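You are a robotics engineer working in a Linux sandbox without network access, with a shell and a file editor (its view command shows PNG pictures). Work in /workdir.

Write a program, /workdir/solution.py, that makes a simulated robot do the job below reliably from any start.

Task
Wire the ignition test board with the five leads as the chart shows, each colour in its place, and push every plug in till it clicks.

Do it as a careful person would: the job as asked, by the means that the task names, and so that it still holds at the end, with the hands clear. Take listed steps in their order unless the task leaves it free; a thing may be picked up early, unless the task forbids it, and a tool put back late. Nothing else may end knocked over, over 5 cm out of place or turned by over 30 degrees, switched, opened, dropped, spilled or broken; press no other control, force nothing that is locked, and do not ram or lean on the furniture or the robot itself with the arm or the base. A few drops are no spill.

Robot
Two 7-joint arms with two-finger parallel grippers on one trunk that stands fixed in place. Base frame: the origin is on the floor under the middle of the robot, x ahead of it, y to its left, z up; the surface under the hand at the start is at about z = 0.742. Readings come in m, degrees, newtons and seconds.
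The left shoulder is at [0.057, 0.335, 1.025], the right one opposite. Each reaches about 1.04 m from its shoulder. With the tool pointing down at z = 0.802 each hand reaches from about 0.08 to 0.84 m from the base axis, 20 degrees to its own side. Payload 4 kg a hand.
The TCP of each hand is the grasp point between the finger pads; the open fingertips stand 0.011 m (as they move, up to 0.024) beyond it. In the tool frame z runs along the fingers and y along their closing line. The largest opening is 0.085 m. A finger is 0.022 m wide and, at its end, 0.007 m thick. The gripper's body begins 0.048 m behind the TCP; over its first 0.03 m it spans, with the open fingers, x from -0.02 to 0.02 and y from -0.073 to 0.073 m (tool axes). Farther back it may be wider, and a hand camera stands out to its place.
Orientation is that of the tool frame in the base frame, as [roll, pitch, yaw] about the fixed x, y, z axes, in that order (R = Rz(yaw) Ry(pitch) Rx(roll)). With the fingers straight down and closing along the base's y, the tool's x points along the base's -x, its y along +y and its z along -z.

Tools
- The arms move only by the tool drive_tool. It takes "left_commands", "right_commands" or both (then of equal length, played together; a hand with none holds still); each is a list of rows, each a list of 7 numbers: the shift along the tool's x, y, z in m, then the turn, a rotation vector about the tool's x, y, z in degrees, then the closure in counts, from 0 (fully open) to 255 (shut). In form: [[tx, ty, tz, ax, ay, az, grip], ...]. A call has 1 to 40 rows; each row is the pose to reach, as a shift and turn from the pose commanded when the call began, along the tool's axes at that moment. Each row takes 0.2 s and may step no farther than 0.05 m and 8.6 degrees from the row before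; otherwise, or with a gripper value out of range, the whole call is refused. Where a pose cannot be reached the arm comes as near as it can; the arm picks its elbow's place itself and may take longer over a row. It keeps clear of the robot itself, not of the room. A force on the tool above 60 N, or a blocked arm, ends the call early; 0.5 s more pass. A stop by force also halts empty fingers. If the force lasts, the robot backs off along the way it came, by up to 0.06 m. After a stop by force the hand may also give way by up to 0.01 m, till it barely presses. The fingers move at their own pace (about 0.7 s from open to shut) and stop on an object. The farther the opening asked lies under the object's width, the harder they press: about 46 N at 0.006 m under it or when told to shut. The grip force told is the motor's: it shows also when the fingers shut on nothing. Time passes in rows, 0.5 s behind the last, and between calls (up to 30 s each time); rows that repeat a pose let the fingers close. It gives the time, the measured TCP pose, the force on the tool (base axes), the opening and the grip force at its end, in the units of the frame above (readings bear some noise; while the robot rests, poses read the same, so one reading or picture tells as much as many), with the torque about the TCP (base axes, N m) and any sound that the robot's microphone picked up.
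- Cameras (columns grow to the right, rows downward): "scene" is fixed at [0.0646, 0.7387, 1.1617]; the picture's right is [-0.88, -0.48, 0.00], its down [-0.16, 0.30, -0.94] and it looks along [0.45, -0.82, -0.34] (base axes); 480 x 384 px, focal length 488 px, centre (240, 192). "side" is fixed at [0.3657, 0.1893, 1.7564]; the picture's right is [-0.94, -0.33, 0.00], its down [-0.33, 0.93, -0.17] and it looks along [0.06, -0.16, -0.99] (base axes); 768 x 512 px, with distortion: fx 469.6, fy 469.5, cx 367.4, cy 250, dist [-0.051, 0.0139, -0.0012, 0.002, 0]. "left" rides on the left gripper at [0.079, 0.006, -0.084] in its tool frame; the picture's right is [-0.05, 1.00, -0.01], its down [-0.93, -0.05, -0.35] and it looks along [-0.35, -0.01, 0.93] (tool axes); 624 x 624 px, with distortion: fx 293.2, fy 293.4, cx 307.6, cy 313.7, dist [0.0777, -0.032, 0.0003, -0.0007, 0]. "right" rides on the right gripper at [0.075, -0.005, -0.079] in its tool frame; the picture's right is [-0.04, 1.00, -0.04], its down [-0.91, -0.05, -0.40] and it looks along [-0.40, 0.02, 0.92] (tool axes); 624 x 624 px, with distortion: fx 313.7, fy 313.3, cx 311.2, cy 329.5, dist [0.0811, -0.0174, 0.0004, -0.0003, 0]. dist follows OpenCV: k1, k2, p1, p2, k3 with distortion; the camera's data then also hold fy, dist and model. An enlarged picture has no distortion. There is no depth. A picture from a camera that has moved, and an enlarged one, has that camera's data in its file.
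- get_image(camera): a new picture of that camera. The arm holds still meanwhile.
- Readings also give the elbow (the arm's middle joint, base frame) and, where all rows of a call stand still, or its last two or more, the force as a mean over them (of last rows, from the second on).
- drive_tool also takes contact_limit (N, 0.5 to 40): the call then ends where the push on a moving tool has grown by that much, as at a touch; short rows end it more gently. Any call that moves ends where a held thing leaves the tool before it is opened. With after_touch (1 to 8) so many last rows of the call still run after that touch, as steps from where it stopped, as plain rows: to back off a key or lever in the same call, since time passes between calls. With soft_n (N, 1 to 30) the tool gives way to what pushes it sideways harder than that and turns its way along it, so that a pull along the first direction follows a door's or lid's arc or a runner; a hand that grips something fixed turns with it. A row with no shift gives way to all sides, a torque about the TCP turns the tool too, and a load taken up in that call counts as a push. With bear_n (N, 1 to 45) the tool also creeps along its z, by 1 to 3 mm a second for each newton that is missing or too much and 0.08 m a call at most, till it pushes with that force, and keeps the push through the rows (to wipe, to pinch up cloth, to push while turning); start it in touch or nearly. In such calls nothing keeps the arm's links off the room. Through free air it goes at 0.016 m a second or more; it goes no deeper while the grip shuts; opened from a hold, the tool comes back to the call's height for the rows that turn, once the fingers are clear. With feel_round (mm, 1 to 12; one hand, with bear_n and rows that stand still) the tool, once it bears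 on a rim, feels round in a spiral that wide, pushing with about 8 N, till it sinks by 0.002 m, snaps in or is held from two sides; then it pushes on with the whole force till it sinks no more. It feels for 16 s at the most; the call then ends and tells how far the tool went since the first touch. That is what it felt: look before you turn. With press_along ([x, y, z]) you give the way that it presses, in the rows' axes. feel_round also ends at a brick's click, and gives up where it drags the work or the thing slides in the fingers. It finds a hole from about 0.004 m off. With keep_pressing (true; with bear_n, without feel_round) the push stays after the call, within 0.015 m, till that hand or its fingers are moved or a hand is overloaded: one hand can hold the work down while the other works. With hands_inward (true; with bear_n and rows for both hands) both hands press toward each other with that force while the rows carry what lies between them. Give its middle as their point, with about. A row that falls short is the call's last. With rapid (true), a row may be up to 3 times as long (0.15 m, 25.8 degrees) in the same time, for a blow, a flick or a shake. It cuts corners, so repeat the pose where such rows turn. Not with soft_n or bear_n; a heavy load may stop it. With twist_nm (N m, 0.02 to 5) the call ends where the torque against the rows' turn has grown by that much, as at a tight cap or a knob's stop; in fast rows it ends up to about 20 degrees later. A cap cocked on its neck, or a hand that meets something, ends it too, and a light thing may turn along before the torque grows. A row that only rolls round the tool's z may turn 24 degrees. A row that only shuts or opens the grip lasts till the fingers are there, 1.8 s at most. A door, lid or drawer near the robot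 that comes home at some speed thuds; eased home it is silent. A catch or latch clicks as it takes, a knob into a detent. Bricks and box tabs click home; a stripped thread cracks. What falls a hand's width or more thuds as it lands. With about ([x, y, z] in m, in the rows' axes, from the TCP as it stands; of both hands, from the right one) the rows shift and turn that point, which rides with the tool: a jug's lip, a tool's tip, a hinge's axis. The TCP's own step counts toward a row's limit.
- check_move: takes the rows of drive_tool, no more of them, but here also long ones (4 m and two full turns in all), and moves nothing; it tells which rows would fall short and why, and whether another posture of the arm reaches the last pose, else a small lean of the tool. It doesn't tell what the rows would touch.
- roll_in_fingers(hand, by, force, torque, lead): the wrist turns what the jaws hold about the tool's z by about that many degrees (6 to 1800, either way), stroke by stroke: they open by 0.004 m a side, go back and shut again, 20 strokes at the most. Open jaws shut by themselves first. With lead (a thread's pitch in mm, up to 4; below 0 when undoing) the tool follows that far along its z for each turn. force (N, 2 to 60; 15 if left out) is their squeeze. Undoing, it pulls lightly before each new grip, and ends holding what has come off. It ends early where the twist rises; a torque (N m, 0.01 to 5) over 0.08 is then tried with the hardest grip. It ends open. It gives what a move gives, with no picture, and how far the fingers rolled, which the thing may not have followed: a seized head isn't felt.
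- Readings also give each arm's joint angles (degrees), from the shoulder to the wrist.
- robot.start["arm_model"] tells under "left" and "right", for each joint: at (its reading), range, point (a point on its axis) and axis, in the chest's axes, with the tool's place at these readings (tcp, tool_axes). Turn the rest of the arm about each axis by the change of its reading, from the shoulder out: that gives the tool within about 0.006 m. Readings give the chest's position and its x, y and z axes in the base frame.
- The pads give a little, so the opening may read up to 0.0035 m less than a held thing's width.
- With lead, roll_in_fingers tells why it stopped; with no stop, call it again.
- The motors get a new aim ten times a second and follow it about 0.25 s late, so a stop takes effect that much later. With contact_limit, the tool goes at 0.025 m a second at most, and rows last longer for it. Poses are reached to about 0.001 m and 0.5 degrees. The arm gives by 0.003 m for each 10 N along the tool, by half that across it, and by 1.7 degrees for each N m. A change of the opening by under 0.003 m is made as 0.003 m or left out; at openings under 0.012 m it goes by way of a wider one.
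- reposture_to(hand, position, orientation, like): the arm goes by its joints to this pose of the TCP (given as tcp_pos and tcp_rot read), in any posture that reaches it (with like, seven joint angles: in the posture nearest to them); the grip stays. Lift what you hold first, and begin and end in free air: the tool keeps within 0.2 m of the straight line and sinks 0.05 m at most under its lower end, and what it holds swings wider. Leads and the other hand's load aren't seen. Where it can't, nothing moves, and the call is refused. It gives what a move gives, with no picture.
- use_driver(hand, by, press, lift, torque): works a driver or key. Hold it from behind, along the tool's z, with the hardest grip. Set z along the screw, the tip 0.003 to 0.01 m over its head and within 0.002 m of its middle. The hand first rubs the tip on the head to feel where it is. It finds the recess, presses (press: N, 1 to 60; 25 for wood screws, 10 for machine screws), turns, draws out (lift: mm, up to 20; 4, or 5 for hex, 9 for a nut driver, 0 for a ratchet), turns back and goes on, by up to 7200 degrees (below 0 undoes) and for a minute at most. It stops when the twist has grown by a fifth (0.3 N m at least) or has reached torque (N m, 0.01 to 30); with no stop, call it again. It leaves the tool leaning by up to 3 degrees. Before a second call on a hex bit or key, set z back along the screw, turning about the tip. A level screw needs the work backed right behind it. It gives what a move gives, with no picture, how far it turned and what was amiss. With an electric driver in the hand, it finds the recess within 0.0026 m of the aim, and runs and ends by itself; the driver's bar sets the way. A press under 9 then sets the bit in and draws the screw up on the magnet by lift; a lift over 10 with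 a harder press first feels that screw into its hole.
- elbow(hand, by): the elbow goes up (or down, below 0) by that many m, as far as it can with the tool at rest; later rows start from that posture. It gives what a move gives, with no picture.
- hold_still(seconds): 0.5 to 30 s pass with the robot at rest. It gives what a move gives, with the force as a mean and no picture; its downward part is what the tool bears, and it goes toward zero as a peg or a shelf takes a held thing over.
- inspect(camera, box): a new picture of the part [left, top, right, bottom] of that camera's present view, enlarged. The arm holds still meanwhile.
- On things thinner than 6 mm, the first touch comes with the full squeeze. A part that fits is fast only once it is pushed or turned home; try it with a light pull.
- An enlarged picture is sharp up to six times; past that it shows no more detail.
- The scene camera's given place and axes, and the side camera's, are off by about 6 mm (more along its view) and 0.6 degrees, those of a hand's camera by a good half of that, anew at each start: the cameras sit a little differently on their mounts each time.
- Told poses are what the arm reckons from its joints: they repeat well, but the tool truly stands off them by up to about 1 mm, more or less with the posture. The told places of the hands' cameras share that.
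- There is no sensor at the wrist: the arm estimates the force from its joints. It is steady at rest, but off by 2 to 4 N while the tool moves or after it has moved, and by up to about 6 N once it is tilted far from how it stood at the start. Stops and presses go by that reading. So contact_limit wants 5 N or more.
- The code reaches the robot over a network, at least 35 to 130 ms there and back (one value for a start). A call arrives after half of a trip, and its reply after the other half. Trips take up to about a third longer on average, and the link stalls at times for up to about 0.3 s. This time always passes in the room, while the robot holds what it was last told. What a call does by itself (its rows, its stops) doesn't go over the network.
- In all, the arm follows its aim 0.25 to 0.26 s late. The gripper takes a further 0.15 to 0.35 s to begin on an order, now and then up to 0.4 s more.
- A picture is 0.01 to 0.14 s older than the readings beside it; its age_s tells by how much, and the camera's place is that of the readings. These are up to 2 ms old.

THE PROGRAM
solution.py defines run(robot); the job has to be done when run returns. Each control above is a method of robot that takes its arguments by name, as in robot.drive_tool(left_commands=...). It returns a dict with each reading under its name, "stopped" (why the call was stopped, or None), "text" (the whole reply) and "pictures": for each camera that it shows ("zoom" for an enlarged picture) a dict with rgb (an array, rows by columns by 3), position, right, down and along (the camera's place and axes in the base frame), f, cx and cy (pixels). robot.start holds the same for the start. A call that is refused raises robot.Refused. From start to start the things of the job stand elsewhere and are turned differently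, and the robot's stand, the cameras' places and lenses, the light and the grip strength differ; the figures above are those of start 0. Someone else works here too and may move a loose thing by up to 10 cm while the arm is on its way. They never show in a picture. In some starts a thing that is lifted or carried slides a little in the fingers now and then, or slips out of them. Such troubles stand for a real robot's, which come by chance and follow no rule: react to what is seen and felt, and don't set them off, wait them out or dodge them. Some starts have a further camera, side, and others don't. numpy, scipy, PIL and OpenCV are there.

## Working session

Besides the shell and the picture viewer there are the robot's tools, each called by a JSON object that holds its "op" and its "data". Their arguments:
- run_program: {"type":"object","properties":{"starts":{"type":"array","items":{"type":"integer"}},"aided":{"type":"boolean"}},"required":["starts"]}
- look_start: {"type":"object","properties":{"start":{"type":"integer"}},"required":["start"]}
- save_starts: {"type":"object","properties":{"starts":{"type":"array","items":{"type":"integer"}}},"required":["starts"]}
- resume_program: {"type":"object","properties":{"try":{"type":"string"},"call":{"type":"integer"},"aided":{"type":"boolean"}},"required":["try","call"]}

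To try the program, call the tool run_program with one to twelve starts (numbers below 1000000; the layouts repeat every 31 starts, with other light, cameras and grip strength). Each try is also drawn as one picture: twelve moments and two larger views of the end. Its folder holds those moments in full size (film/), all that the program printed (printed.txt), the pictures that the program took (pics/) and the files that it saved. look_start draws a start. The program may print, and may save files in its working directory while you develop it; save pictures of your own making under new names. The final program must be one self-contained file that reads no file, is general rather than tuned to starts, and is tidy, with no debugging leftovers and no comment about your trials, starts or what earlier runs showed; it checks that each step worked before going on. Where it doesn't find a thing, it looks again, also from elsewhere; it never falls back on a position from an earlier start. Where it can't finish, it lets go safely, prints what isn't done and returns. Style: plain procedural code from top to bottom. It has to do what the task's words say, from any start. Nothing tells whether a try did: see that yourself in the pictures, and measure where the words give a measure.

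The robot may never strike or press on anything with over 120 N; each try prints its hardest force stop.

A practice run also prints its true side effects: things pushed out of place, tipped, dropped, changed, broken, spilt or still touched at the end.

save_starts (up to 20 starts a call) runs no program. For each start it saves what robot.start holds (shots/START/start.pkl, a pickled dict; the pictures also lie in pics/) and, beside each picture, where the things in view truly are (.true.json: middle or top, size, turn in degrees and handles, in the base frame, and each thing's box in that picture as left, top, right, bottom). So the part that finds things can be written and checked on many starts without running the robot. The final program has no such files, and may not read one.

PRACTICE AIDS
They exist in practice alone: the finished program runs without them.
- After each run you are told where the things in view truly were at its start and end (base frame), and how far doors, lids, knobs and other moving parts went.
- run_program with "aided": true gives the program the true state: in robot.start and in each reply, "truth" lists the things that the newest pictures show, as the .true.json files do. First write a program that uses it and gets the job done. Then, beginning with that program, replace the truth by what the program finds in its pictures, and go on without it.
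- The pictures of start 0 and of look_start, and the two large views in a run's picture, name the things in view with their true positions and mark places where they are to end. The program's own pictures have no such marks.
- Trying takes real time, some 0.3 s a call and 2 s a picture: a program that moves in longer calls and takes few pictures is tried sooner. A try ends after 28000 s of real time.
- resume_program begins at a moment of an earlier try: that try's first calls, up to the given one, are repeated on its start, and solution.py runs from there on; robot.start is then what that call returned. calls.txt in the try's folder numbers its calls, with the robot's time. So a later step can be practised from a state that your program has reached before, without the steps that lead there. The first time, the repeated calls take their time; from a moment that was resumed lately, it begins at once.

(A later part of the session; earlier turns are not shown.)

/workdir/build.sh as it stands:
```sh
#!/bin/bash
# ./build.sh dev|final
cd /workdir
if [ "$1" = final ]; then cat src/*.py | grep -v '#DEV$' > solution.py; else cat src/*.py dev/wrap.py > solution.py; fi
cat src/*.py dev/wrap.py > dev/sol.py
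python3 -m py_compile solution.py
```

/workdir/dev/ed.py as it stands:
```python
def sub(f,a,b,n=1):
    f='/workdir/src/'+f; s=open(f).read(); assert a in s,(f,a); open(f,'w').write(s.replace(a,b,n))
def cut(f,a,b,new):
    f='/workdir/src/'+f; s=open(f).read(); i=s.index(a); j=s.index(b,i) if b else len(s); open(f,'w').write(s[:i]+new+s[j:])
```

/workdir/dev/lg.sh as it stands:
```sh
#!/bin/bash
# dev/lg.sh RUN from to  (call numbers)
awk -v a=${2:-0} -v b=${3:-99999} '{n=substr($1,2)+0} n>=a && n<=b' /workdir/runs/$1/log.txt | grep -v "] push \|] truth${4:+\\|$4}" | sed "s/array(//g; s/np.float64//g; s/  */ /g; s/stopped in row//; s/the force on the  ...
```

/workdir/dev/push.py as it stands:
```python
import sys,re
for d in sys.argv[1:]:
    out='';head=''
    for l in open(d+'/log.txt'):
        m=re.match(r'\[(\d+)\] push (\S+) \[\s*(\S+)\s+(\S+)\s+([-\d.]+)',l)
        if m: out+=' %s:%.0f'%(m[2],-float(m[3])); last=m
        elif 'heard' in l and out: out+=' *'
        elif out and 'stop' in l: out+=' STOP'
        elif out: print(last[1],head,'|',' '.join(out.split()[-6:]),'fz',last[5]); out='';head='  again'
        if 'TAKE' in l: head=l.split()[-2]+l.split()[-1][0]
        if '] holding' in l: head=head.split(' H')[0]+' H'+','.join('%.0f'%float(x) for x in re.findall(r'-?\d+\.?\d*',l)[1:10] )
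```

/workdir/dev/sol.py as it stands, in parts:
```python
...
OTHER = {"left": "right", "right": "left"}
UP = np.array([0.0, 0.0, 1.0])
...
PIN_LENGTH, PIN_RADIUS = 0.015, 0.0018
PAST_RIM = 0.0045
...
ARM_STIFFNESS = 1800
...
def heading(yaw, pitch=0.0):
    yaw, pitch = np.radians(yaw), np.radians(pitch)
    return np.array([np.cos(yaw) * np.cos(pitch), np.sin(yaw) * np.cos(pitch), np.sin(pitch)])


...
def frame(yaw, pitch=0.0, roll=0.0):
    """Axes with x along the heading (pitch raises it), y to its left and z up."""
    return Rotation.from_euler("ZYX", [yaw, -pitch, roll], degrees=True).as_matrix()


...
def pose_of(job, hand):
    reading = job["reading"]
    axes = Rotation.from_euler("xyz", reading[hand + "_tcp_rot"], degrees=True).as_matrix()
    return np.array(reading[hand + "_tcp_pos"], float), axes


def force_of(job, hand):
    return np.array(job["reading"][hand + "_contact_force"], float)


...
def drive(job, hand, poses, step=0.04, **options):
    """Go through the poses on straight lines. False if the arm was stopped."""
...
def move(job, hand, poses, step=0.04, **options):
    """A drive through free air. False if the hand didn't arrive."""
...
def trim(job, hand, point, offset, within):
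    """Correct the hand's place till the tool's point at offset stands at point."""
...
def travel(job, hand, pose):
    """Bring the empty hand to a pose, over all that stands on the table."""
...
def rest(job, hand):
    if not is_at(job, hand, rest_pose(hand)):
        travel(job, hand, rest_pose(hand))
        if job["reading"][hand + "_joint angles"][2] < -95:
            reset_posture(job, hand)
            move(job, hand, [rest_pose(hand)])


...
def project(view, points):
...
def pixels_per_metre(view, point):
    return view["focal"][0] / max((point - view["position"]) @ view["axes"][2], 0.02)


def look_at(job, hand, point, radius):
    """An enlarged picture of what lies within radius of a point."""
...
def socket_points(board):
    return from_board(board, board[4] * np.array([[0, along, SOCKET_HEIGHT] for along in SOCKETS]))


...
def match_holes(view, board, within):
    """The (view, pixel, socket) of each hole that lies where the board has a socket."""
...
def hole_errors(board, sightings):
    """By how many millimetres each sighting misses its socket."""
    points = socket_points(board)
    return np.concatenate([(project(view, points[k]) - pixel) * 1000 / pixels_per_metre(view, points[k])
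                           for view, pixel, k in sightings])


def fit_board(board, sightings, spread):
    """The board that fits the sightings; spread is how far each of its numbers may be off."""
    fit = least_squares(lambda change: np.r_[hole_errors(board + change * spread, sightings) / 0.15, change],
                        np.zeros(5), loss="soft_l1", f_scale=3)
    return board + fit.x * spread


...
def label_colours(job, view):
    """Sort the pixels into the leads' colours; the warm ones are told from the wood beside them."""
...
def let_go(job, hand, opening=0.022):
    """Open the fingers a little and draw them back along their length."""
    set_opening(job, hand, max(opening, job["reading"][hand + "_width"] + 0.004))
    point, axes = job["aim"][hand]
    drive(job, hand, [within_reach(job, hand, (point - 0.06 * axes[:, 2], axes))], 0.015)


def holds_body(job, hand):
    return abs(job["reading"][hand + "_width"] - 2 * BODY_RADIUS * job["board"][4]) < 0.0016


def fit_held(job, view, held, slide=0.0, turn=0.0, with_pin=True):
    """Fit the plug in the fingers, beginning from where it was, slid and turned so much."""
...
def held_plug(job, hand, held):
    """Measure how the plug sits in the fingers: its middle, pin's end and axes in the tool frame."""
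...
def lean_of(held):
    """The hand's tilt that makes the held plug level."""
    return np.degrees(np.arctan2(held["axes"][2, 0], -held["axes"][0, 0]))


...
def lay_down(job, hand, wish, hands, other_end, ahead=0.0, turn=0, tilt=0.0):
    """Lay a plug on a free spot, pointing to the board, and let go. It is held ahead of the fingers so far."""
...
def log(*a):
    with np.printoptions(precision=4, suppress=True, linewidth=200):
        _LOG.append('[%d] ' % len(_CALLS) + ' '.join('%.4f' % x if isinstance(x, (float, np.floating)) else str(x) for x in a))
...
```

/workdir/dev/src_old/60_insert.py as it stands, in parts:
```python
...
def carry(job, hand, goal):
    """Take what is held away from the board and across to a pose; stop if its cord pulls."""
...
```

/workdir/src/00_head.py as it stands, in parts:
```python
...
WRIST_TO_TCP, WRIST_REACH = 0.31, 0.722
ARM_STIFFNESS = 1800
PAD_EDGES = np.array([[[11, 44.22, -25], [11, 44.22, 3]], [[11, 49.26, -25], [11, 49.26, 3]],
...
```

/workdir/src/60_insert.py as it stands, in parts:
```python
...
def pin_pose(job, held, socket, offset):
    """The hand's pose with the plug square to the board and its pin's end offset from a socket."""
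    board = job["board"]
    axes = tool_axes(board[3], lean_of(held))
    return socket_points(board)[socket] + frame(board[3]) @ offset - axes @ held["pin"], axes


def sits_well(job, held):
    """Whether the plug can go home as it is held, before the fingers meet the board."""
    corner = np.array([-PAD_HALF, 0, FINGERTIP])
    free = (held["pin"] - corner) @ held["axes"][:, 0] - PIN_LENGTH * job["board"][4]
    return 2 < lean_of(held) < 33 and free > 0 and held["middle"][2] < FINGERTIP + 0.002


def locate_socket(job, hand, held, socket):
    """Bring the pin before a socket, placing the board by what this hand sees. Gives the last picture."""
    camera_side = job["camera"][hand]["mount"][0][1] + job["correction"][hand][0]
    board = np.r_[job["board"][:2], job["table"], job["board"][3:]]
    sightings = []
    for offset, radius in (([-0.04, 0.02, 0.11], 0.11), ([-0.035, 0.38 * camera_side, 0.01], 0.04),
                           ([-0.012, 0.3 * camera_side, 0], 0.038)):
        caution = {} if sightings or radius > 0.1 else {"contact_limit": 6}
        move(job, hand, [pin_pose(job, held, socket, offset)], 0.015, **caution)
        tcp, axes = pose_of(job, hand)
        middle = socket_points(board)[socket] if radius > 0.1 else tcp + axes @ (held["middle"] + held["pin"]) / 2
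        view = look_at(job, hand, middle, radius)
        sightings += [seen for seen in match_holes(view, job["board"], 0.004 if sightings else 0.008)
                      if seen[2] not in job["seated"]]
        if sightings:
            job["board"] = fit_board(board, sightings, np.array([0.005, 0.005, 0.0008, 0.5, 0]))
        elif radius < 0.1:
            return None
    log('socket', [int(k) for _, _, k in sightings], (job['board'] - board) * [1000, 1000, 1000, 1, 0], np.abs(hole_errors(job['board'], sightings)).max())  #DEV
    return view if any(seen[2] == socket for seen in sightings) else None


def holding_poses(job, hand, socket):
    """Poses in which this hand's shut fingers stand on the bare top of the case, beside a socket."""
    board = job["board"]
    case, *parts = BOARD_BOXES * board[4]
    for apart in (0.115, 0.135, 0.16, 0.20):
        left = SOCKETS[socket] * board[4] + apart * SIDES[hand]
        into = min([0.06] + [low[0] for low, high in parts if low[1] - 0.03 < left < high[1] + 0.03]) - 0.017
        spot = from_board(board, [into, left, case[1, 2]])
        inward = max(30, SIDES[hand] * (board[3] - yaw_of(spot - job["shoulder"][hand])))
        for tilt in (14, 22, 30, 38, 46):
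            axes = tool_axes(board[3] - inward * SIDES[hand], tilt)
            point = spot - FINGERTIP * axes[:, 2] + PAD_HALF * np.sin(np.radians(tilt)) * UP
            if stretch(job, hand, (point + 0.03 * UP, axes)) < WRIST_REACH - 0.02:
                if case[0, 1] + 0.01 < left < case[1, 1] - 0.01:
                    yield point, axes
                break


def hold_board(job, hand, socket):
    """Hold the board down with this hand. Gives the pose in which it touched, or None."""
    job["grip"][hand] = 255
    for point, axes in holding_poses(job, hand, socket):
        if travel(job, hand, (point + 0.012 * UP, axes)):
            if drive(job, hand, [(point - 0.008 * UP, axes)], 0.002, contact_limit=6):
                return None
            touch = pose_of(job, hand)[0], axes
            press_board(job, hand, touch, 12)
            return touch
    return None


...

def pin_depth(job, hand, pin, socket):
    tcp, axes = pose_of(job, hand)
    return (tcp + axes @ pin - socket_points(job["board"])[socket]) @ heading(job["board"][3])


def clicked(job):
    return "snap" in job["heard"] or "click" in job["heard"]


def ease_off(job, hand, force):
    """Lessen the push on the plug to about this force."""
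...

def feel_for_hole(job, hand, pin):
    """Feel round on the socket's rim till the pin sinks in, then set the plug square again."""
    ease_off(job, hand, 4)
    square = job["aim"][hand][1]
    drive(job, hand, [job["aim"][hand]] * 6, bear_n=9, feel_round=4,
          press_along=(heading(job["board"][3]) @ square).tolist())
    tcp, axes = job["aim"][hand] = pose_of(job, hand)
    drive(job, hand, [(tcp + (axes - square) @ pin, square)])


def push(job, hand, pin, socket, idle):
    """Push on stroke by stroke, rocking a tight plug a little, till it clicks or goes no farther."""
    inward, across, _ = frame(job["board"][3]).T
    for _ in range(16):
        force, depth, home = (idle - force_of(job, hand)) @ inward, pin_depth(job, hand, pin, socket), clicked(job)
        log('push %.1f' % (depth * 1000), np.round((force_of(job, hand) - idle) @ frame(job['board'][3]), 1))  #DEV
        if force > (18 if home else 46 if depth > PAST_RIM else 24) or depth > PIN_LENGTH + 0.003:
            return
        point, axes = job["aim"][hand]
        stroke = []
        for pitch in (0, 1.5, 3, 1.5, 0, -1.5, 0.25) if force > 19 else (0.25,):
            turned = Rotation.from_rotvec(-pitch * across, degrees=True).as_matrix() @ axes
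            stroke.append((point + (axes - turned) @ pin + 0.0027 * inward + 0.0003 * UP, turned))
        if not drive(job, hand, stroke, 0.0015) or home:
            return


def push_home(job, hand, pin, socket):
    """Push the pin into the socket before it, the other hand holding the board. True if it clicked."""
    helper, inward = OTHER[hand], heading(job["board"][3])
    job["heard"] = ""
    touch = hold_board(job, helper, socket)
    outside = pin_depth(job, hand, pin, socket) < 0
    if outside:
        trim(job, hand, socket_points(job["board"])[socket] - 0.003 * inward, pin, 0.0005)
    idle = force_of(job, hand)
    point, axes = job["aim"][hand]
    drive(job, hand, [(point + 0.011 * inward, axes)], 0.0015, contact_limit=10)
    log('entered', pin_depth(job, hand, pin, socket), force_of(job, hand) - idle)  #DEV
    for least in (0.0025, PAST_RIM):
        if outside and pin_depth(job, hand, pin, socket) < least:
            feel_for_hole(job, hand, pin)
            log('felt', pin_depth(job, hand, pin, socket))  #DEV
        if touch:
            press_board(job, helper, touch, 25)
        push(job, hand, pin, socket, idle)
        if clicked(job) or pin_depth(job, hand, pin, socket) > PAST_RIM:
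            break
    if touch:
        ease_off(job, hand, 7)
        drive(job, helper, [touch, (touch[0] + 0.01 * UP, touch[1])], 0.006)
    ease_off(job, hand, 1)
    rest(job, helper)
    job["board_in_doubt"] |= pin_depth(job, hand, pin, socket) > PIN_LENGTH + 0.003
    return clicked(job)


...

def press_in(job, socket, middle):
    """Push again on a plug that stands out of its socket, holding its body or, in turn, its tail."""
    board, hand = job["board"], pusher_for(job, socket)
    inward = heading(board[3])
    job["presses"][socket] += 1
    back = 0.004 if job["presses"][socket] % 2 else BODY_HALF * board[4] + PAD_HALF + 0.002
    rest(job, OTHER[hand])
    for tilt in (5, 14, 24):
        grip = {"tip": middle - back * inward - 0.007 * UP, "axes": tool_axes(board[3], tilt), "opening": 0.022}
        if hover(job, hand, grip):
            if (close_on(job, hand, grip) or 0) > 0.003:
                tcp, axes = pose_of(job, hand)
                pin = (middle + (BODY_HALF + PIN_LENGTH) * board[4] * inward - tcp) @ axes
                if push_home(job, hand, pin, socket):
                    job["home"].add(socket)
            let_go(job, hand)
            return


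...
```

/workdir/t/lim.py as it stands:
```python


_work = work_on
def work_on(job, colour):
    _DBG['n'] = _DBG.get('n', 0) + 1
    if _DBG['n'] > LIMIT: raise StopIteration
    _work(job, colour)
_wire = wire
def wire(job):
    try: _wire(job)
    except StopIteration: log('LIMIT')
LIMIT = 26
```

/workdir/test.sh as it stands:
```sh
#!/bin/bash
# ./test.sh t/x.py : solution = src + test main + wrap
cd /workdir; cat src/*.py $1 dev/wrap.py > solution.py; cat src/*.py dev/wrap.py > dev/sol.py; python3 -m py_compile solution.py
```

```bash
cd /workdir && python3 - <<'E'
import sys; sys.path.insert(0,'dev')
from ed import *
f='60_insert.py'
cut(f,'def hold_board(job, hand, socket):','def pin_depth(','''def touch_board(job, hand, socket):
    """Set this hand's shut fingers on the board, beside a socket. True if they felt it."""
    job["grip"][hand] = 255
    for point, axes in holding_poses(job, hand, socket):
        if travel(job, hand, (point + 0.012 * UP, axes)):
            return not drive(job, hand, [(point - 0.008 * UP, axes)], 0.002, contact_limit=6)
    return False


def hold_board(job, hand):
    """The hand that touches the board keeps pressing it down and toward the robot."""
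    for rows in (6, 4, 2):
        way = -heading(job["board"][3], HOLD_SLOPE) @ job["aim"][hand][1]
        if drive(job, hand, [job["aim"][hand]] * rows, bear_n=45, keep_pressing=True, press_along=way.tolist()):
            break
    log('holding', force_of(job, hand) @ frame(job['board'][3]))  #DEV


def release_board(job, hand):
    """Take back the pressing, by as much as the arm has given way, and lift the fingers off."""
    point, axes = job["aim"][hand]
    point = point + min(np.linalg.norm(force_of(job, hand)) / 1000, 0.038) * heading(job["board"][3], HOLD_SLOPE)
    drive(job, hand, [(point, axes), (point + 0.028 * UP, axes)], 0.008)
    job["aim"][hand] = pose_of(job, hand)


''')
cut(f,'def feel_for_hole(','def push(','''def feel_for_hole(job, hand, pin, idle):
    """Feel round on the socket's rim till the pin sinks in, then set the plug square and free of strain."""
    ease_off(job, hand, 4)
    square = job["aim"][hand][1]
    drive(job, hand, [job["aim"][hand]] * 6, bear_n=9, feel_round=4,
          press_along=(heading(job["board"][3]) @ square).tolist())
    tcp, axes = pose_of(job, hand)
    job["aim"][hand] = tcp + (idle - force_of(job, hand)) / ARM_STIFFNESS, axes
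    drive(job, hand, [(tcp + (axes - square) @ pin, square)])


''')
cut(f,'def push_home(','def press_in(','''def push_home(job, hand, pin, socket, helped):
    """Push the pin into the socket before it; if helped, the other hand holds the board. True if it clicked."""
    helper, inward = OTHER[hand], heading(job["board"][3])
    job["heard"] = ""
    outside = pin_depth(job, hand, pin, socket) < 0
    if outside:
        trim(job, hand, socket_points(job["board"])[socket] - 0.003 * inward, pin, 0.0005)
    idle = force_of(job, hand)
    point, axes = job["aim"][hand]
    drive(job, hand, [(point + 0.011 * inward, axes)], 0.0015, contact_limit=10)
    log('entered', pin_depth(job, hand, pin, socket), force_of(job, hand) - idle)  #DEV
    if helped:
        hold_board(job, helper)
    for least in (0.0025, PAST_RIM):
        if outside and pin_depth(job, hand, pin, socket) < least:
            feel_for_hole(job, hand, pin, idle)
            log('felt', pin_depth(job, hand, pin, socket))  #DEV
        push(job, hand, pin, socket, idle)
        if clicked(job) or pin_depth(job, hand, pin, socket) > PAST_RIM:
            break
    if helped:
        ease_off(job, hand, 7)
        release_board(job, helper)
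    ease_off(job, hand, 1)
    rest(job, helper)
    job["board_in_doubt"] |= pin_depth(job, hand, pin, socket) > PIN_LENGTH + 0.003
    return clicked(job)


def shows_socket(job, view, socket):
    return any(seen[2] == socket for seen in match_holes(view, job["board"], 0.002))


def has_slid(job, hand, view, held):
    """Whether the plug sits otherwise in the fingers than it did."""
    seen = fit_held(job, label_colours(job, view), held, with_pin=False)
    tcp, axes = view["tool"]
    pins = tcp + [held["pin"], seen["pin"]] @ axes.T
    slid = np.linalg.norm(np.diff(project(view, pins), axis=0)) / pixels_per_metre(view, pins[0])
    log('slid', slid, seen['support'], lean_of(seen))  #DEV
    return slid > 0.0012 or not holds_body(job, hand)


def plug_in(job, hand, held, socket, other_end):
    """Take the held plug to a socket and push it in, or else lay it down. The hand ends empty."""
    standoff = [-0.085, 0, 0.035]
    arrived = carry(job, hand, pin_pose(job, held, socket, standoff), other_end)
    for _ in range(3):
        seen = arrived and not job["board_in_doubt"] and held_plug(job, hand, held)
        if not seen or not sits_well(job, seen):
            break
        held = seen
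        before = locate_socket(job, hand, held, socket)
        if before is None:
            job["board_in_doubt"] = True
            break
        helped = touch_board(job, OTHER[hand], socket)
        view = look_at_held(job, hand, held)
        job["board_in_doubt"] = shows_socket(job, before, socket) and not shows_socket(job, view, socket)
        log('helped', helped, shows_socket(job, before, socket), shows_socket(job, view, socket))  #DEV
        if not job["board_in_doubt"] and not has_slid(job, hand, view, held):
            move(job, hand, [pin_pose(job, held, socket, [-0.003, 0, 0])])
            home = push_home(job, hand, held["pin"], socket, helped)
            look_at(job, hand, socket_points(job["board"])[socket], 0.03)  #DEV
            point, axes = job["aim"][hand]
            way_out = [(point - 0.025 * heading(job["board"][3]), axes)]
            if (home or pin_depth(job, hand, held["pin"], socket) > PAST_RIM
                    or not drive(job, hand, way_out, 0.003, contact_limit=8)):
                let_go(job, hand)
                job["seated"][socket] = held["colour"]
                if home:
                    job["home"].add(socket)
                return
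        rest(job, OTHER[hand])
        arrived = move(job, hand, [pin_pose(job, held, socket, standoff)], 0.015)
    if job["reading"][hand + "_width"] > 0.001:
        lay_down(job, hand, pin_pose(job, held, socket, standoff)[0], [hand], other_end,
                 tilt=float(np.clip(lean_of(held), -10, 25)))
    else:
        let_go(job, hand)


''')
sub(f,'if push_home(job, hand, pin, socket):','if push_home(job, hand, pin, socket, touch_board(job, OTHER[hand], socket)):')
cut(f,'def locate_socket(','def holding_poses(','''def look_at_held(job, hand, held):
    tcp, axes = pose_of(job, hand)
    return look_at(job, hand, tcp + axes @ (held["middle"] + held["pin"]) / 2, 0.039)


def locate_socket(job, hand, held, socket):
    """Bring the pin before a socket, placing the board by what this hand sees. Gives the last picture."""
    camera_side = job["camera"][hand]["mount"][0][1] + job["correction"][hand][0]
    board = np.r_[job["board"][:2], job["table"], job["board"][3:]]
    sightings = []
    for offset, near in (([-0.04, 0.02, 0.11], False), ([-0.035, 0.38 * camera_side, 0.01], True),
                         ([-0.012, 0.3 * camera_side, 0], True)):
        caution = {"contact_limit": 6} if near and not sightings else {}
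        move(job, hand, [pin_pose(job, held, socket, offset)], 0.015, **caution)
        view = look_at_held(job, hand, held) if near else look_at(job, hand, socket_points(board)[socket], 0.11)
        sightings += [seen for seen in match_holes(view, job["board"], 0.004 if sightings else 0.008)
                      if seen[2] not in job["seated"]]
        if sightings:
            job["board"] = fit_board(board, sightings, np.array([0.005, 0.005, 0.0008, 0.5, 0]))
        elif near:
            return None
    log('socket', [int(k) for _, _, k in sightings], (job['board'] - board) * [1000, 1000, 1000, 1, 0], np.abs(hole_errors(job['board'], sightings)).max())  #DEV
    return view if any(seen[2] == socket for seen in sightings) else None


''')
E
sed -i 's/\[1:10\] )/[1:4] )/' dev/push.py; ./test.sh t/lim.py
```

```text
(no output)
```

{"op": "run_program", "data": {"starts": [7,8,1,2,3,4], "aided": true}}

```text
start 7: the program crashed; ended at 255 s after 174 calls; force stops 0; side effects: ig board is still touched; ig orange lead a is still touched; picture: runs/025_start7/film.png
truly, at the start (base frame, m): red lead middle [0.402, 0.039, 0.734]; red plug middle [0.512, 0.069, 0.737], turned -109.0 degrees; red plug middle [0.503, -0.037, 0.737], turned -133.0 degrees; orange lead middle [0.427, -0.271, 0.734]; orange plug middle [0.506, -0.182, 0.737], turned -66.0 degrees; orange plug middle [0.553, -0.265, 0.737], turned -71.0 degrees; green lead middle [0.384, 0.237, 0.734]; green plug middle [0.496, 0.208, 0.737], turned -127.0 degrees; green plug middle [0.456, 0.138, 0.737], turned -147.0 degrees; blue lead middle [0.373, -0.152, 0.734]; blue plug middle [0.458, -0.088, 0.737], turned -87.0 degrees; blue plug middle [0.487, -0.119, 0.737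], turned -79.0 degrees; yellow lead middle [0.319, 0.078, 0.734]; yellow plug middle [0.438, 0.117, 0.737], turned -114.0 degrees; yellow plug middle [0.408, -0.027, 0.737], turned -119.0 degrees; dowel sleeve middle [0.418, 0.423, 0.749], turned -48.0 degrees
truly, at the end (base frame, m): red lead middle [0.428, -0.068, 0.736]; red plug middle [0.509, 0.06, 0.737], turned -47.0 degrees; red plug middle [0.539, -0.128, 0.738], turned -90.0 degrees; orange lead middle [0.54, -0.095, 0.744]; orange plug middle [0.677, -0.047, 0.761], turned -88.0 degrees; orange plug middle [0.563, -0.245, 0.738], turned -161.0 degrees; green lead middle [0.384, 0.237, 0.734]; green plug middle [0.496, 0.208, 0.737], turned -127.0 degrees; green plug middle [0.456, 0.138, 0.737], turned -147.0 degrees; blue lead middle [0.373, -0.152, 0.734]; blue plug middle [0.458, -0.088, 0.737], turned -86.0 degrees; blue plug middle [0.487, -0.119, 0.737], turned -79.0 degrees; yellow lead middle [0.319, 0.078, 0.734]; yellow plug middle [0.438, 0.117, 0.737], turned -114.0 degrees; yellow plug middle [0.408, -0.027, 0.737], turned -119.0 degrees; ignition test board middle [0.752, 0.072, 0.809], turned -88.0 degrees
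Traceback (most recent call last):
  File "solution.py", line 1728, in run
    _run(proxy)
    ~~~~^^^^^^^
  File "solution.py", line 1672, in run
    wire(job)
    ~~~~^^^^^
  File "solution.py", line 1692, in wire
    try: _wire(job)
         ~~~~~^^^^^
  File "solution.py", line 1662, in wire
    work_on(job, colour)
    ~~~~~~~^^^^^^^^^^^^^
  File "solution.py", line 1689, in work_on
    _work(job, colour)
    ~~~~~^^^^^^^^^^^^^
  File "solution.py", line 1636, in work_on
    plug_in(job, hand, held, socket, other_end)
    ~~~~~~~^^^^^^^^^^^^^^^^^^^^^^^^^^^^^^^^^^^^
  File "solution.py", line 1414, in plug_in
    home = push_home(job, hand, held["pin"], socket, helped)
  File "solution.py", line 1364, in push_home
    hold_board(job, helper)
    ~~~~~~~~~~^^^^^^^^^^^^^
  File "solution.py", line 1292, in hold_board
    way = -heading(job["board"][3], HOLD_SLOPE) @ job["aim"][hand][1]
                                    ^^^^^^^^^^
NameError: name 'HOLD_SLOPE' is not defined

start 8: the program crashed; ended at 142 s after 92 calls; force stops 0; side effects: ig red lead a is still touched; picture: runs/025_start8/film.png
truly, at the start (base frame, m): red lead middle [0.337, -0.037, 0.752]; red plug middle [0.456, -0.072, 0.755], turned -131.0 degrees; red plug middle [0.405, -0.066, 0.755], turned -47.0 degrees; orange lead middle [0.353, -0.276, 0.752]; orange plug middle [0.456, -0.319, 0.755], turned -126.0 degrees; orange plug middle [0.452, -0.336, 0.755], turned -110.0 degrees; green lead middle [0.422, 0.215, 0.752]; green plug middle [0.528, 0.215, 0.755], turned -135.0 degrees; green plug middle [0.519, 0.13, 0.755], turned -125.0 degrees; blue lead middle [0.338, -0.139, 0.752]; blue plug middle [0.428, -0.118, 0.755], turned -98.0 degrees; blue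 plug middle [0.467, -0.153, 0.755], turned -101.0 degrees; yellow lead middle [0.385, 0.102, 0.752]; yellow plug middle [0.475, 0.061, 0.755], turned -154.0 degrees; yellow plug middle [0.465, 0.001, 0.755], turned -127.0 degrees; ignition test board middle [0.617, -0.048, 0.826], turned -97.0 degrees
truly, at the end (base frame, m): red lead middle [0.398, -0.191, 0.758]; red plug middle [0.521, -0.192, 0.778], turned -98.0 degrees; red plug middle [0.413, -0.079, 0.756], turned 0.0 degrees; orange lead middle [0.353, -0.276, 0.752]; orange plug middle [0.456, -0.319, 0.755], turned -126.0 degrees; orange plug middle [0.452, -0.336, 0.755], turned -110.0 degrees; green lead middle [0.422, 0.215, 0.752]; green plug middle [0.528, 0.215, 0.755], turned -135.0 degrees; green plug middle [0.519, 0.13, 0.755], turned -125.0 degrees; blue lead middle [0.342, -0.141, 0.752]; blue plug middle [0.44, -0.12, 0.755], turned -95.0 degrees; blue plug middle [0.467, -0.153, 0.755], turned -101.0 degrees; yellow lead middle [0.385, 0.102, 0.752]; yellow plug middle [0.475, 0.061, 0.755], turned -154.0 degrees; yellow plug middle [0.465, 0.001, 0.755], turned -127.0 degrees; ignition test board middle [0.617, -0.048, 0.826], turned -97.0 degrees
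Traceback (most recent call last):
  File "solution.py", line 1728, in run
    _run(proxy)
    ~~~~^^^^^^^
  File "solution.py", line 1672, in run
    wire(job)
    ~~~~^^^^^
  File "solution.py", line 1692, in wire
    try: _wire(job)
         ~~~~~^^^^^
  File "solution.py", line 1662, in wire
    work_on(job, colour)
    ~~~~~~~^^^^^^^^^^^^^
  File "solution.py", line 1689, in work_on
    _work(job, colour)
    ~~~~~^^^^^^^^^^^^^
  File "solution.py", line 1636, in work_on
    plug_in(job, hand, held, socket, other_end)
    ~~~~~~~^^^^^^^^^^^^^^^^^^^^^^^^^^^^^^^^^^^^
  File "solution.py", line 1414, in plug_in
    home = push_home(job, hand, held["pin"], socket, helped)
  File "solution.py", line 1364, in push_home
    hold_board(job, helper)
    ~~~~~~~~~~^^^^^^^^^^^^^
  File "solution.py", line 1292, in hold_board
    way = -heading(job["board"][3], HOLD_SLOPE) @ job["aim"][hand][1]
                                    ^^^^^^^^^^
NameError: name 'HOLD_SLOPE' is not defined

start 1: the program crashed; ended at 157 s after 97 calls; force stops 0; side effects: ig blue lead a is still touched; picture: runs/025_start1/film.png
truly, at the start (base frame, m): red lead middle [0.484, 0.102, 0.749]; red plug middle [0.595, 0.079, 0.753], turned -129.0 degrees; red plug middle [0.57, 0.006, 0.753], turned -122.0 degrees; orange lead middle [0.434, -0.14, 0.75]; orange plug middle [0.542, -0.137, 0.753], turned -105.0 degrees; orange plug middle [0.553, -0.183, 0.753], turned -101.0 degrees; green lead middle [0.411, 0.333, 0.749]; green plug middle [0.542, 0.286, 0.753], turned -108.0 degrees; green plug middle [0.464, 0.257, 0.753], turned -106.0 degrees; blue lead middle [0.455, -0.081, 0.75]; blue plug middle [0.573, -0.036, 0.753], turned -79.0 degrees; blue plug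 middle [0.566, -0.084, 0.753], turned -80.0 degrees; yellow lead middle [0.394, 0.185, 0.749]; yellow plug middle [0.433, 0.203, 0.753], turned -140.0 degrees; yellow plug middle [0.539, 0.2, 0.753], turned -97.0 degrees; dowel sleeve middle [0.366, 0.472, 0.764], turned -53.0 degrees
truly, at the end (base frame, m): red lead middle [0.484, 0.102, 0.749]; red plug middle [0.595, 0.079, 0.753], turned -129.0 degrees; red plug middle [0.57, 0.006, 0.753], turned -122.0 degrees; orange lead middle [0.486, -0.05, 0.75]; orange plug middle [0.562, -0.122, 0.753], turned -159.0 degrees; orange plug middle [0.545, -0.164, 0.753], turned -145.0 degrees; green lead middle [0.411, 0.333, 0.749]; green plug middle [0.542, 0.286, 0.753], turned -108.0 degrees; green plug middle [0.464, 0.257, 0.753], turned -106.0 degrees; blue lead middle [0.499, 0.035, 0.756]; blue plug middle [0.596, 0.134, 0.779], turned -82.0 degrees; blue plug middle [0.599, -0.089, 0.753], turned -133.0 degrees; yellow lead middle [0.394, 0.185, 0.749]; yellow plug middle [0.433, 0.203, 0.753], turned -140.0 degrees; yellow plug middle [0.539, 0.2, 0.753], turned -97.0 degrees; ignition test board middle [0.69, 0.088, 0.832], turned -82.0 degrees
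Traceback (most recent call last):
  File "solution.py", line 1728, in run
    _run(proxy)
    ~~~~^^^^^^^
  File "solution.py", line 1672, in run
    wire(job)
    ~~~~^^^^^
  File "solution.py", line 1692, in wire
    try: _wire(job)
         ~~~~~^^^^^
  File "solution.py", line 1662, in wire
    work_on(job, colour)
    ~~~~~~~^^^^^^^^^^^^^
  File "solution.py", line 1689, in work_on
    _work(job, colour)
    ~~~~~^^^^^^^^^^^^^
  File "solution.py", line 1636, in work_on
    plug_in(job, hand, held, socket, other_end)
    ~~~~~~~^^^^^^^^^^^^^^^^^^^^^^^^^^^^^^^^^^^^
  File "solution.py", line 1414, in plug_in
    home = push_home(job, hand, held["pin"], socket, helped)
  File "solution.py", line 1364, in push_home
    hold_board(job, helper)
    ~~~~~~~~~~^^^^^^^^^^^^^
  File "solution.py", line 1292, in hold_board
    way = -heading(job["board"][3], HOLD_SLOPE) @ job["aim"][hand][1]
                                    ^^^^^^^^^^
NameError: name 'HOLD_SLOPE' is not defined

start 2: the program crashed; ended at 138 s after 91 calls; force stops 0; side effects: ig orange lead b is still touched; picture: runs/025_start2/film.png
truly, at the start (base frame, m): red lead middle [0.428, -0.086, 0.746]; red plug middle [0.525, -0.127, 0.748], turned -133.0 degrees; red plug middle [0.513, -0.174, 0.748], turned -138.0 degrees; orange lead middle [0.323, -0.304, 0.744]; orange plug middle [0.455, -0.298, 0.748], turned -102.0 degrees; orange plug middle [0.41, -0.34, 0.748], turned -88.0 degrees; green lead middle [0.466, 0.043, 0.744]; green plug middle [0.549, 0.146, 0.748], turned -39.0 degrees; green plug middle [0.568, 0.054, 0.748], turned -38.0 degrees; blue lead middle [0.416, -0.176, 0.744]; blue plug middle [0.485, -0.276, 0.748], turned -161.0 degrees; blue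 plug middle [0.451, -0.27, 0.748], turned -132.0 degrees; yellow lead middle [0.399, -0.019, 0.745]; yellow plug middle [0.529, -0.029, 0.748], turned -103.0 degrees; yellow plug middle [0.481, -0.031, 0.748], turned -82.0 degrees; plug cap middle [0.557, 0.279, 0.774], turned -131.0 degrees
truly, at the end (base frame, m): red lead middle [0.428, -0.086, 0.746]; red plug middle [0.525, -0.127, 0.748], turned -133.0 degrees; red plug middle [0.513, -0.174, 0.748], turned -138.0 degrees; orange lead middle [0.409, -0.205, 0.753]; orange plug middle [0.447, -0.297, 0.749], turned -162.0 degrees; orange plug middle [0.523, -0.234, 0.771], turned -98.0 degrees; green lead middle [0.466, 0.043, 0.744]; green plug middle [0.549, 0.146, 0.748], turned -39.0 degrees; green plug middle [0.568, 0.054, 0.748], turned -38.0 degrees; blue lead middle [0.418, -0.176, 0.744]; blue plug middle [0.485, -0.276, 0.748], turned -161.0 degrees; blue plug middle [0.453, -0.273, 0.748], turned -141.0 degrees; yellow lead middle [0.399, -0.019, 0.745]; yellow plug middle [0.529, -0.029, 0.748], turned -103.0 degrees; yellow plug middle [0.481, -0.031, 0.748], turned -82.0 degrees; ignition test board middle [0.613, -0.134, 0.816], turned -97.0 degrees
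Traceback (most recent call last):
  File "solution.py", line 1728, in run
    _run(proxy)
    ~~~~^^^^^^^
  File "solution.py", line 1672, in run
    wire(job)
    ~~~~^^^^^
  File "solution.py", line 1692, in wire
    try: _wire(job)
         ~~~~~^^^^^
  File "solution.py", line 1662, in wire
    work_on(job, colour)
    ~~~~~~~^^^^^^^^^^^^^
  File "solution.py", line 1689, in work_on
    _work(job, colour)
    ~~~~~^^^^^^^^^^^^^
  File "solution.py", line 1636, in work_on
    plug_in(job, hand, held, socket, other_end)
    ~~~~~~~^^^^^^^^^^^^^^^^^^^^^^^^^^^^^^^^^^^^
  File "solution.py", line 1414, in plug_in
    home = push_home(job, hand, held["pin"], socket, helped)
  File "solution.py", line 1364, in push_home
    hold_board(job, helper)
    ~~~~~~~~~~^^^^^^^^^^^^^
  File "solution.py", line 1292, in hold_board
    way = -heading(job["board"][3], HOLD_SLOPE) @ job["aim"][hand][1]
                                    ^^^^^^^^^^
NameError: name 'HOLD_SLOPE' is not defined

start 3: the program crashed; ended at 147 s after 93 calls; force stops 0; side effects: ig orange lead b is still touched; picture: runs/025_start3/film.png
truly, at the start (base frame, m): red lead middle [0.365, -0.181, 0.751]; red plug middle [0.457, -0.115, 0.754], turned -48.0 degrees; red plug middle [0.477, -0.177, 0.754], turned -96.0 degrees; orange lead middle [0.373, -0.369, 0.75]; orange plug middle [0.456, -0.362, 0.754], turned -121.0 degrees; orange plug middle [0.503, -0.407, 0.754], turned -107.0 degrees; green lead middle [0.429, 0.043, 0.752]; green plug middle [0.532, 0.101, 0.754], turned -61.0 degrees; green plug middle [0.543, 0.049, 0.754], turned -75.0 degrees; blue lead middle [0.374, -0.308, 0.752]; blue plug middle [0.459, -0.223, 0.754], turned -70.0 degrees; blue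 plug middle [0.498, -0.342, 0.754], turned -100.0 degrees; yellow lead middle [0.433, -0.009, 0.75]; yellow plug middle [0.549, -0.009, 0.754], turned -88.0 degrees; yellow plug middle [0.531, -0.075, 0.754], turned -114.0 degrees; plug cap middle [0.549, 0.308, 0.781], turned -141.0 degrees
truly, at the end (base frame, m): red lead middle [0.365, -0.181, 0.751]; red plug middle [0.457, -0.115, 0.754], turned -48.0 degrees; red plug middle [0.477, -0.177, 0.754], turned -96.0 degrees; orange lead middle [0.455, -0.267, 0.759]; orange plug middle [0.47, -0.362, 0.755], turned -180.0 degrees; orange plug middle [0.579, -0.281, 0.776], turned -94.0 degrees; green lead middle [0.429, 0.043, 0.752]; green plug middle [0.532, 0.101, 0.754], turned -61.0 degrees; green plug middle [0.543, 0.049, 0.754], turned -75.0 degrees; blue lead middle [0.38, -0.311, 0.75]; blue plug middle [0.467, -0.222, 0.754], turned -63.0 degrees; blue plug middle [0.502, -0.332, 0.754], turned -88.0 degrees; yellow lead middle [0.433, -0.009, 0.75]; yellow plug middle [0.549, -0.009, 0.754], turned -88.0 degrees; yellow plug middle [0.531, -0.075, 0.754], turned -114.0 degrees; ignition test board middle [0.667, -0.17, 0.826], turned -94.0 degrees
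Traceback (most recent call last):
  File "solution.py", line 1728, in run
    _run(proxy)
    ~~~~^^^^^^^
  File "solution.py", line 1672, in run
    wire(job)
    ~~~~^^^^^
  File "solution.py", line 1692, in wire
    try: _wire(job)
         ~~~~~^^^^^
  File "solution.py", line 1662, in wire
    work_on(job, colour)
    ~~~~~~~^^^^^^^^^^^^^
  File "solution.py", line 1689, in work_on
    _work(job, colour)
    ~~~~~^^^^^^^^^^^^^
  File "solution.py", line 1636, in work_on
    plug_in(job, hand, held, socket, other_end)
    ~~~~~~~^^^^^^^^^^^^^^^^^^^^^^^^^^^^^^^^^^^^
  File "solution.py", line 1414, in plug_in
    home = push_home(job, hand, held["pin"], socket, helped)
  File "solution.py", line 1364, in push_home
    hold_board(job, helper)
    ~~~~~~~~~~^^^^^^^^^^^^^
  File "solution.py", line 1292, in hold_board
    way = -heading(job["board"][3], HOLD_SLOPE) @ job["aim"][hand][1]
                                    ^^^^^^^^^^
NameError: name 'HOLD_SLOPE' is not defined

start 4: the program crashed; ended at 142 s after 94 calls; force stops 0; side effects: ig board is still touched; ig orange lead a is still touched; picture: runs/025_start4/film.png
truly, at the start (base frame, m): red lead middle [0.484, 0.0, 0.749]; red plug middle [0.549, 0.074, 0.752], turned -84.0 degrees; red plug middle [0.619, 0.018, 0.752], turned -73.0 degrees; orange lead middle [0.48, -0.163, 0.749]; orange plug middle [0.605, -0.184, 0.752], turned -99.0 degrees; orange plug middle [0.556, -0.231, 0.752], turned -147.0 degrees; green lead middle [0.428, 0.285, 0.749]; green plug middle [0.558, 0.342, 0.752], turned -76.0 degrees; green plug middle [0.502, 0.285, 0.752], turned -43.0 degrees; blue lead middle [0.481, -0.153, 0.751]; blue plug middle [0.572, -0.083, 0.752], turned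 -72.0 degrees; blue plug middle [0.595, -0.13, 0.753], turned -45.0 degrees; yellow lead middle [0.396, 0.138, 0.749]; yellow plug middle [0.457, 0.196, 0.752], turned -110.0 degrees; yellow plug middle [0.541, 0.116, 0.752], turned -101.0 degrees; dowel sleeve middle [0.38, 0.443, 0.763], turned -69.0 degrees
truly, at the end (base frame, m): red lead middle [0.484, 0.0, 0.749]; red plug middle [0.549, 0.074, 0.752], turned -84.0 degrees; red plug middle [0.619, 0.018, 0.752], turned -73.0 degrees; orange lead middle [0.505, -0.131, 0.755]; orange plug middle [0.631, -0.085, 0.777], turned -86.0 degrees; orange plug middle [0.581, -0.24, 0.752], turned -148.0 degrees; green lead middle [0.428, 0.285, 0.749]; green plug middle [0.558, 0.342, 0.752], turned -76.0 degrees; green plug middle [0.502, 0.285, 0.752], turned -43.0 degrees; blue lead middle [0.467, -0.113, 0.749]; blue plug middle [0.573, -0.083, 0.752], turned -80.0 degrees; blue plug middle [0.588, -0.127, 0.752], turned -80.0 degrees; yellow lead middle [0.396, 0.138, 0.749]; yellow plug middle [0.457, 0.196, 0.752], turned -110.0 degrees; yellow plug middle [0.541, 0.116, 0.752], turned -101.0 degrees; ignition test board middle [0.704, 0.042, 0.827], turned -86.0 degrees
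Traceback (most recent call last):
  File "solution.py", line 1728, in run
    _run(proxy)
    ~~~~^^^^^^^
  File "solution.py", line 1672, in run
    wire(job)
    ~~~~^^^^^
  File "solution.py", line 1692, in wire
    try: _wire(job)
         ~~~~~^^^^^
  File "solution.py", line 1662, in wire
    work_on(job, colour)
    ~~~~~~~^^^^^^^^^^^^^
  File "solution.py", line 1689, in work_on
    _work(job, colour)
    ~~~~~^^^^^^^^^^^^^
  File "solution.py", line 1636, in work_on
    plug_in(job, hand, held, socket, other_end)
    ~~~~~~~^^^^^^^^^^^^^^^^^^^^^^^^^^^^^^^^^^^^
  File "solution.py", line 1414, in plug_in
    home = push_home(job, hand, held["pin"], socket, helped)
  File "solution.py", line 1364, in push_home
    hold_board(job, helper)
    ~~~~~~~~~~^^^^^^^^^^^^^
  File "solution.py", line 1292, in hold_board
    way = -heading(job["board"][3], HOLD_SLOPE) @ job["aim"][hand][1]
                                    ^^^^^^^^^^
NameError: name 'HOLD_SLOPE' is not defined
```

```bash
cd /workdir && sed -i 's/^ARM_STIFFNESS = 1800$/ARM_STIFFNESS, HOLD_SLOPE = 1800, 50/' src/00_head.py && cat > dev/names.py <<'E'
"""undefined globals, unused top-level names, wrong argument counts"""
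import sys,ast,builtins,dis,types,inspect
src=open(sys.argv[1]).read(); code=compile(src,'s','exec'); G={'__name__':'x'}; exec(code,G)
used=set()
def walk(c):
    for i in dis.get_instructions(c):
        if i.opname in('LOAD_GLOBAL','LOAD_NAME'):
            used.add(i.argval)
            if i.argval not in G and not hasattr(builtins,i.argval): print('UNDEFINED',i.argval,'in',c.co_name)
    for k in c.co_consts:
        if isinstance(k,types.CodeType): walk(k)
walk(code)
for n in G:
    if n not in used and n!='run' and not n.startswith('_'): print('unused',n)
for node in ast.walk(ast.parse(src)):
    if isinstance(node,ast.Call) and isinstance(node.func,ast.Name) and isinstance(G.get(node.func.id),types.FunctionType) and not any(isinstance(a,ast.Starred) for a in node.args):
        try: inspect.signature(G[node.func.id]).bind(*node.args,**{k.arg:0 for k in node.keywords if k.arg})
        except TypeError as e: print('ARGS',node.func.id,node.lineno,e)
E
echo 'python3 dev/names.py solution.py' >> test.sh; echo 'python3 dev/names.py solution.py' >> build.sh; ./test.sh t/lim.py; dev/lg.sh 025_start7 85 175
```

```text
[86] socket [6, 7, 8, 9, 10, 8, 8] [ 0.188 1.0 -0.520 -0.033 0. ] 0.376
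[89] stop  11 (left hand): limit
[90] helped True True False
[93] lay [-0.082 -0.14 0. ] 4.4
[135] board [0.693 0.045 0.732 1.7 0.975] err 0.675 35
[141] scene r1.7 r1.7 o1.7 y1.7 g1.7 g1.7 b1.6 y1.5 o1.7 o1.7 b1.7 o1.6 y1.6 o1.2 o1.2 g1.0 r1.1 o1.0 o1.2 o1.0 o1.1 o0.95 o0.83 g0.81
[141] TAKE orange [-0.198 -0.222 0.005] 24.2 7 right
[150] close [([ 0.503, -0.182, 0.736, 23.6, -0.049, -1.9]), 1.3, 0.78)]
[150] grip 7 {cost: 0.367, blocked: 0.0, shift: 0.0, opening: 0.024, depth: 0.002, tilt: 8.9, yaw: 23.6}
[153] again [ 0.097 0.134 -0.087] 0.070 0.882
[156] down [0.665 0.299 0.319] [ 1.1 1.3 -1. ]
[157] width 0.011
[161] held [-1.6 0.006 20.6 ] lean 8.4 was [-2.0 -0. 22.4] 9.1 support 0.933
[167] socket [5, 6, 7, 8, 9, 7, 7] [ 0.673 0.659 -0.370 0.013 0. ] 0.260
[170] stop  11 (left hand): limit
[171] helped True True True
[171] slid 0.000 0.884 8.1
[174] stop  8 (right hand): limit
[174] entered 0.004 [-2.6 -1.4 -1.1]
[174] Traceback (most recent call last):
[174] cpu 14.0
```

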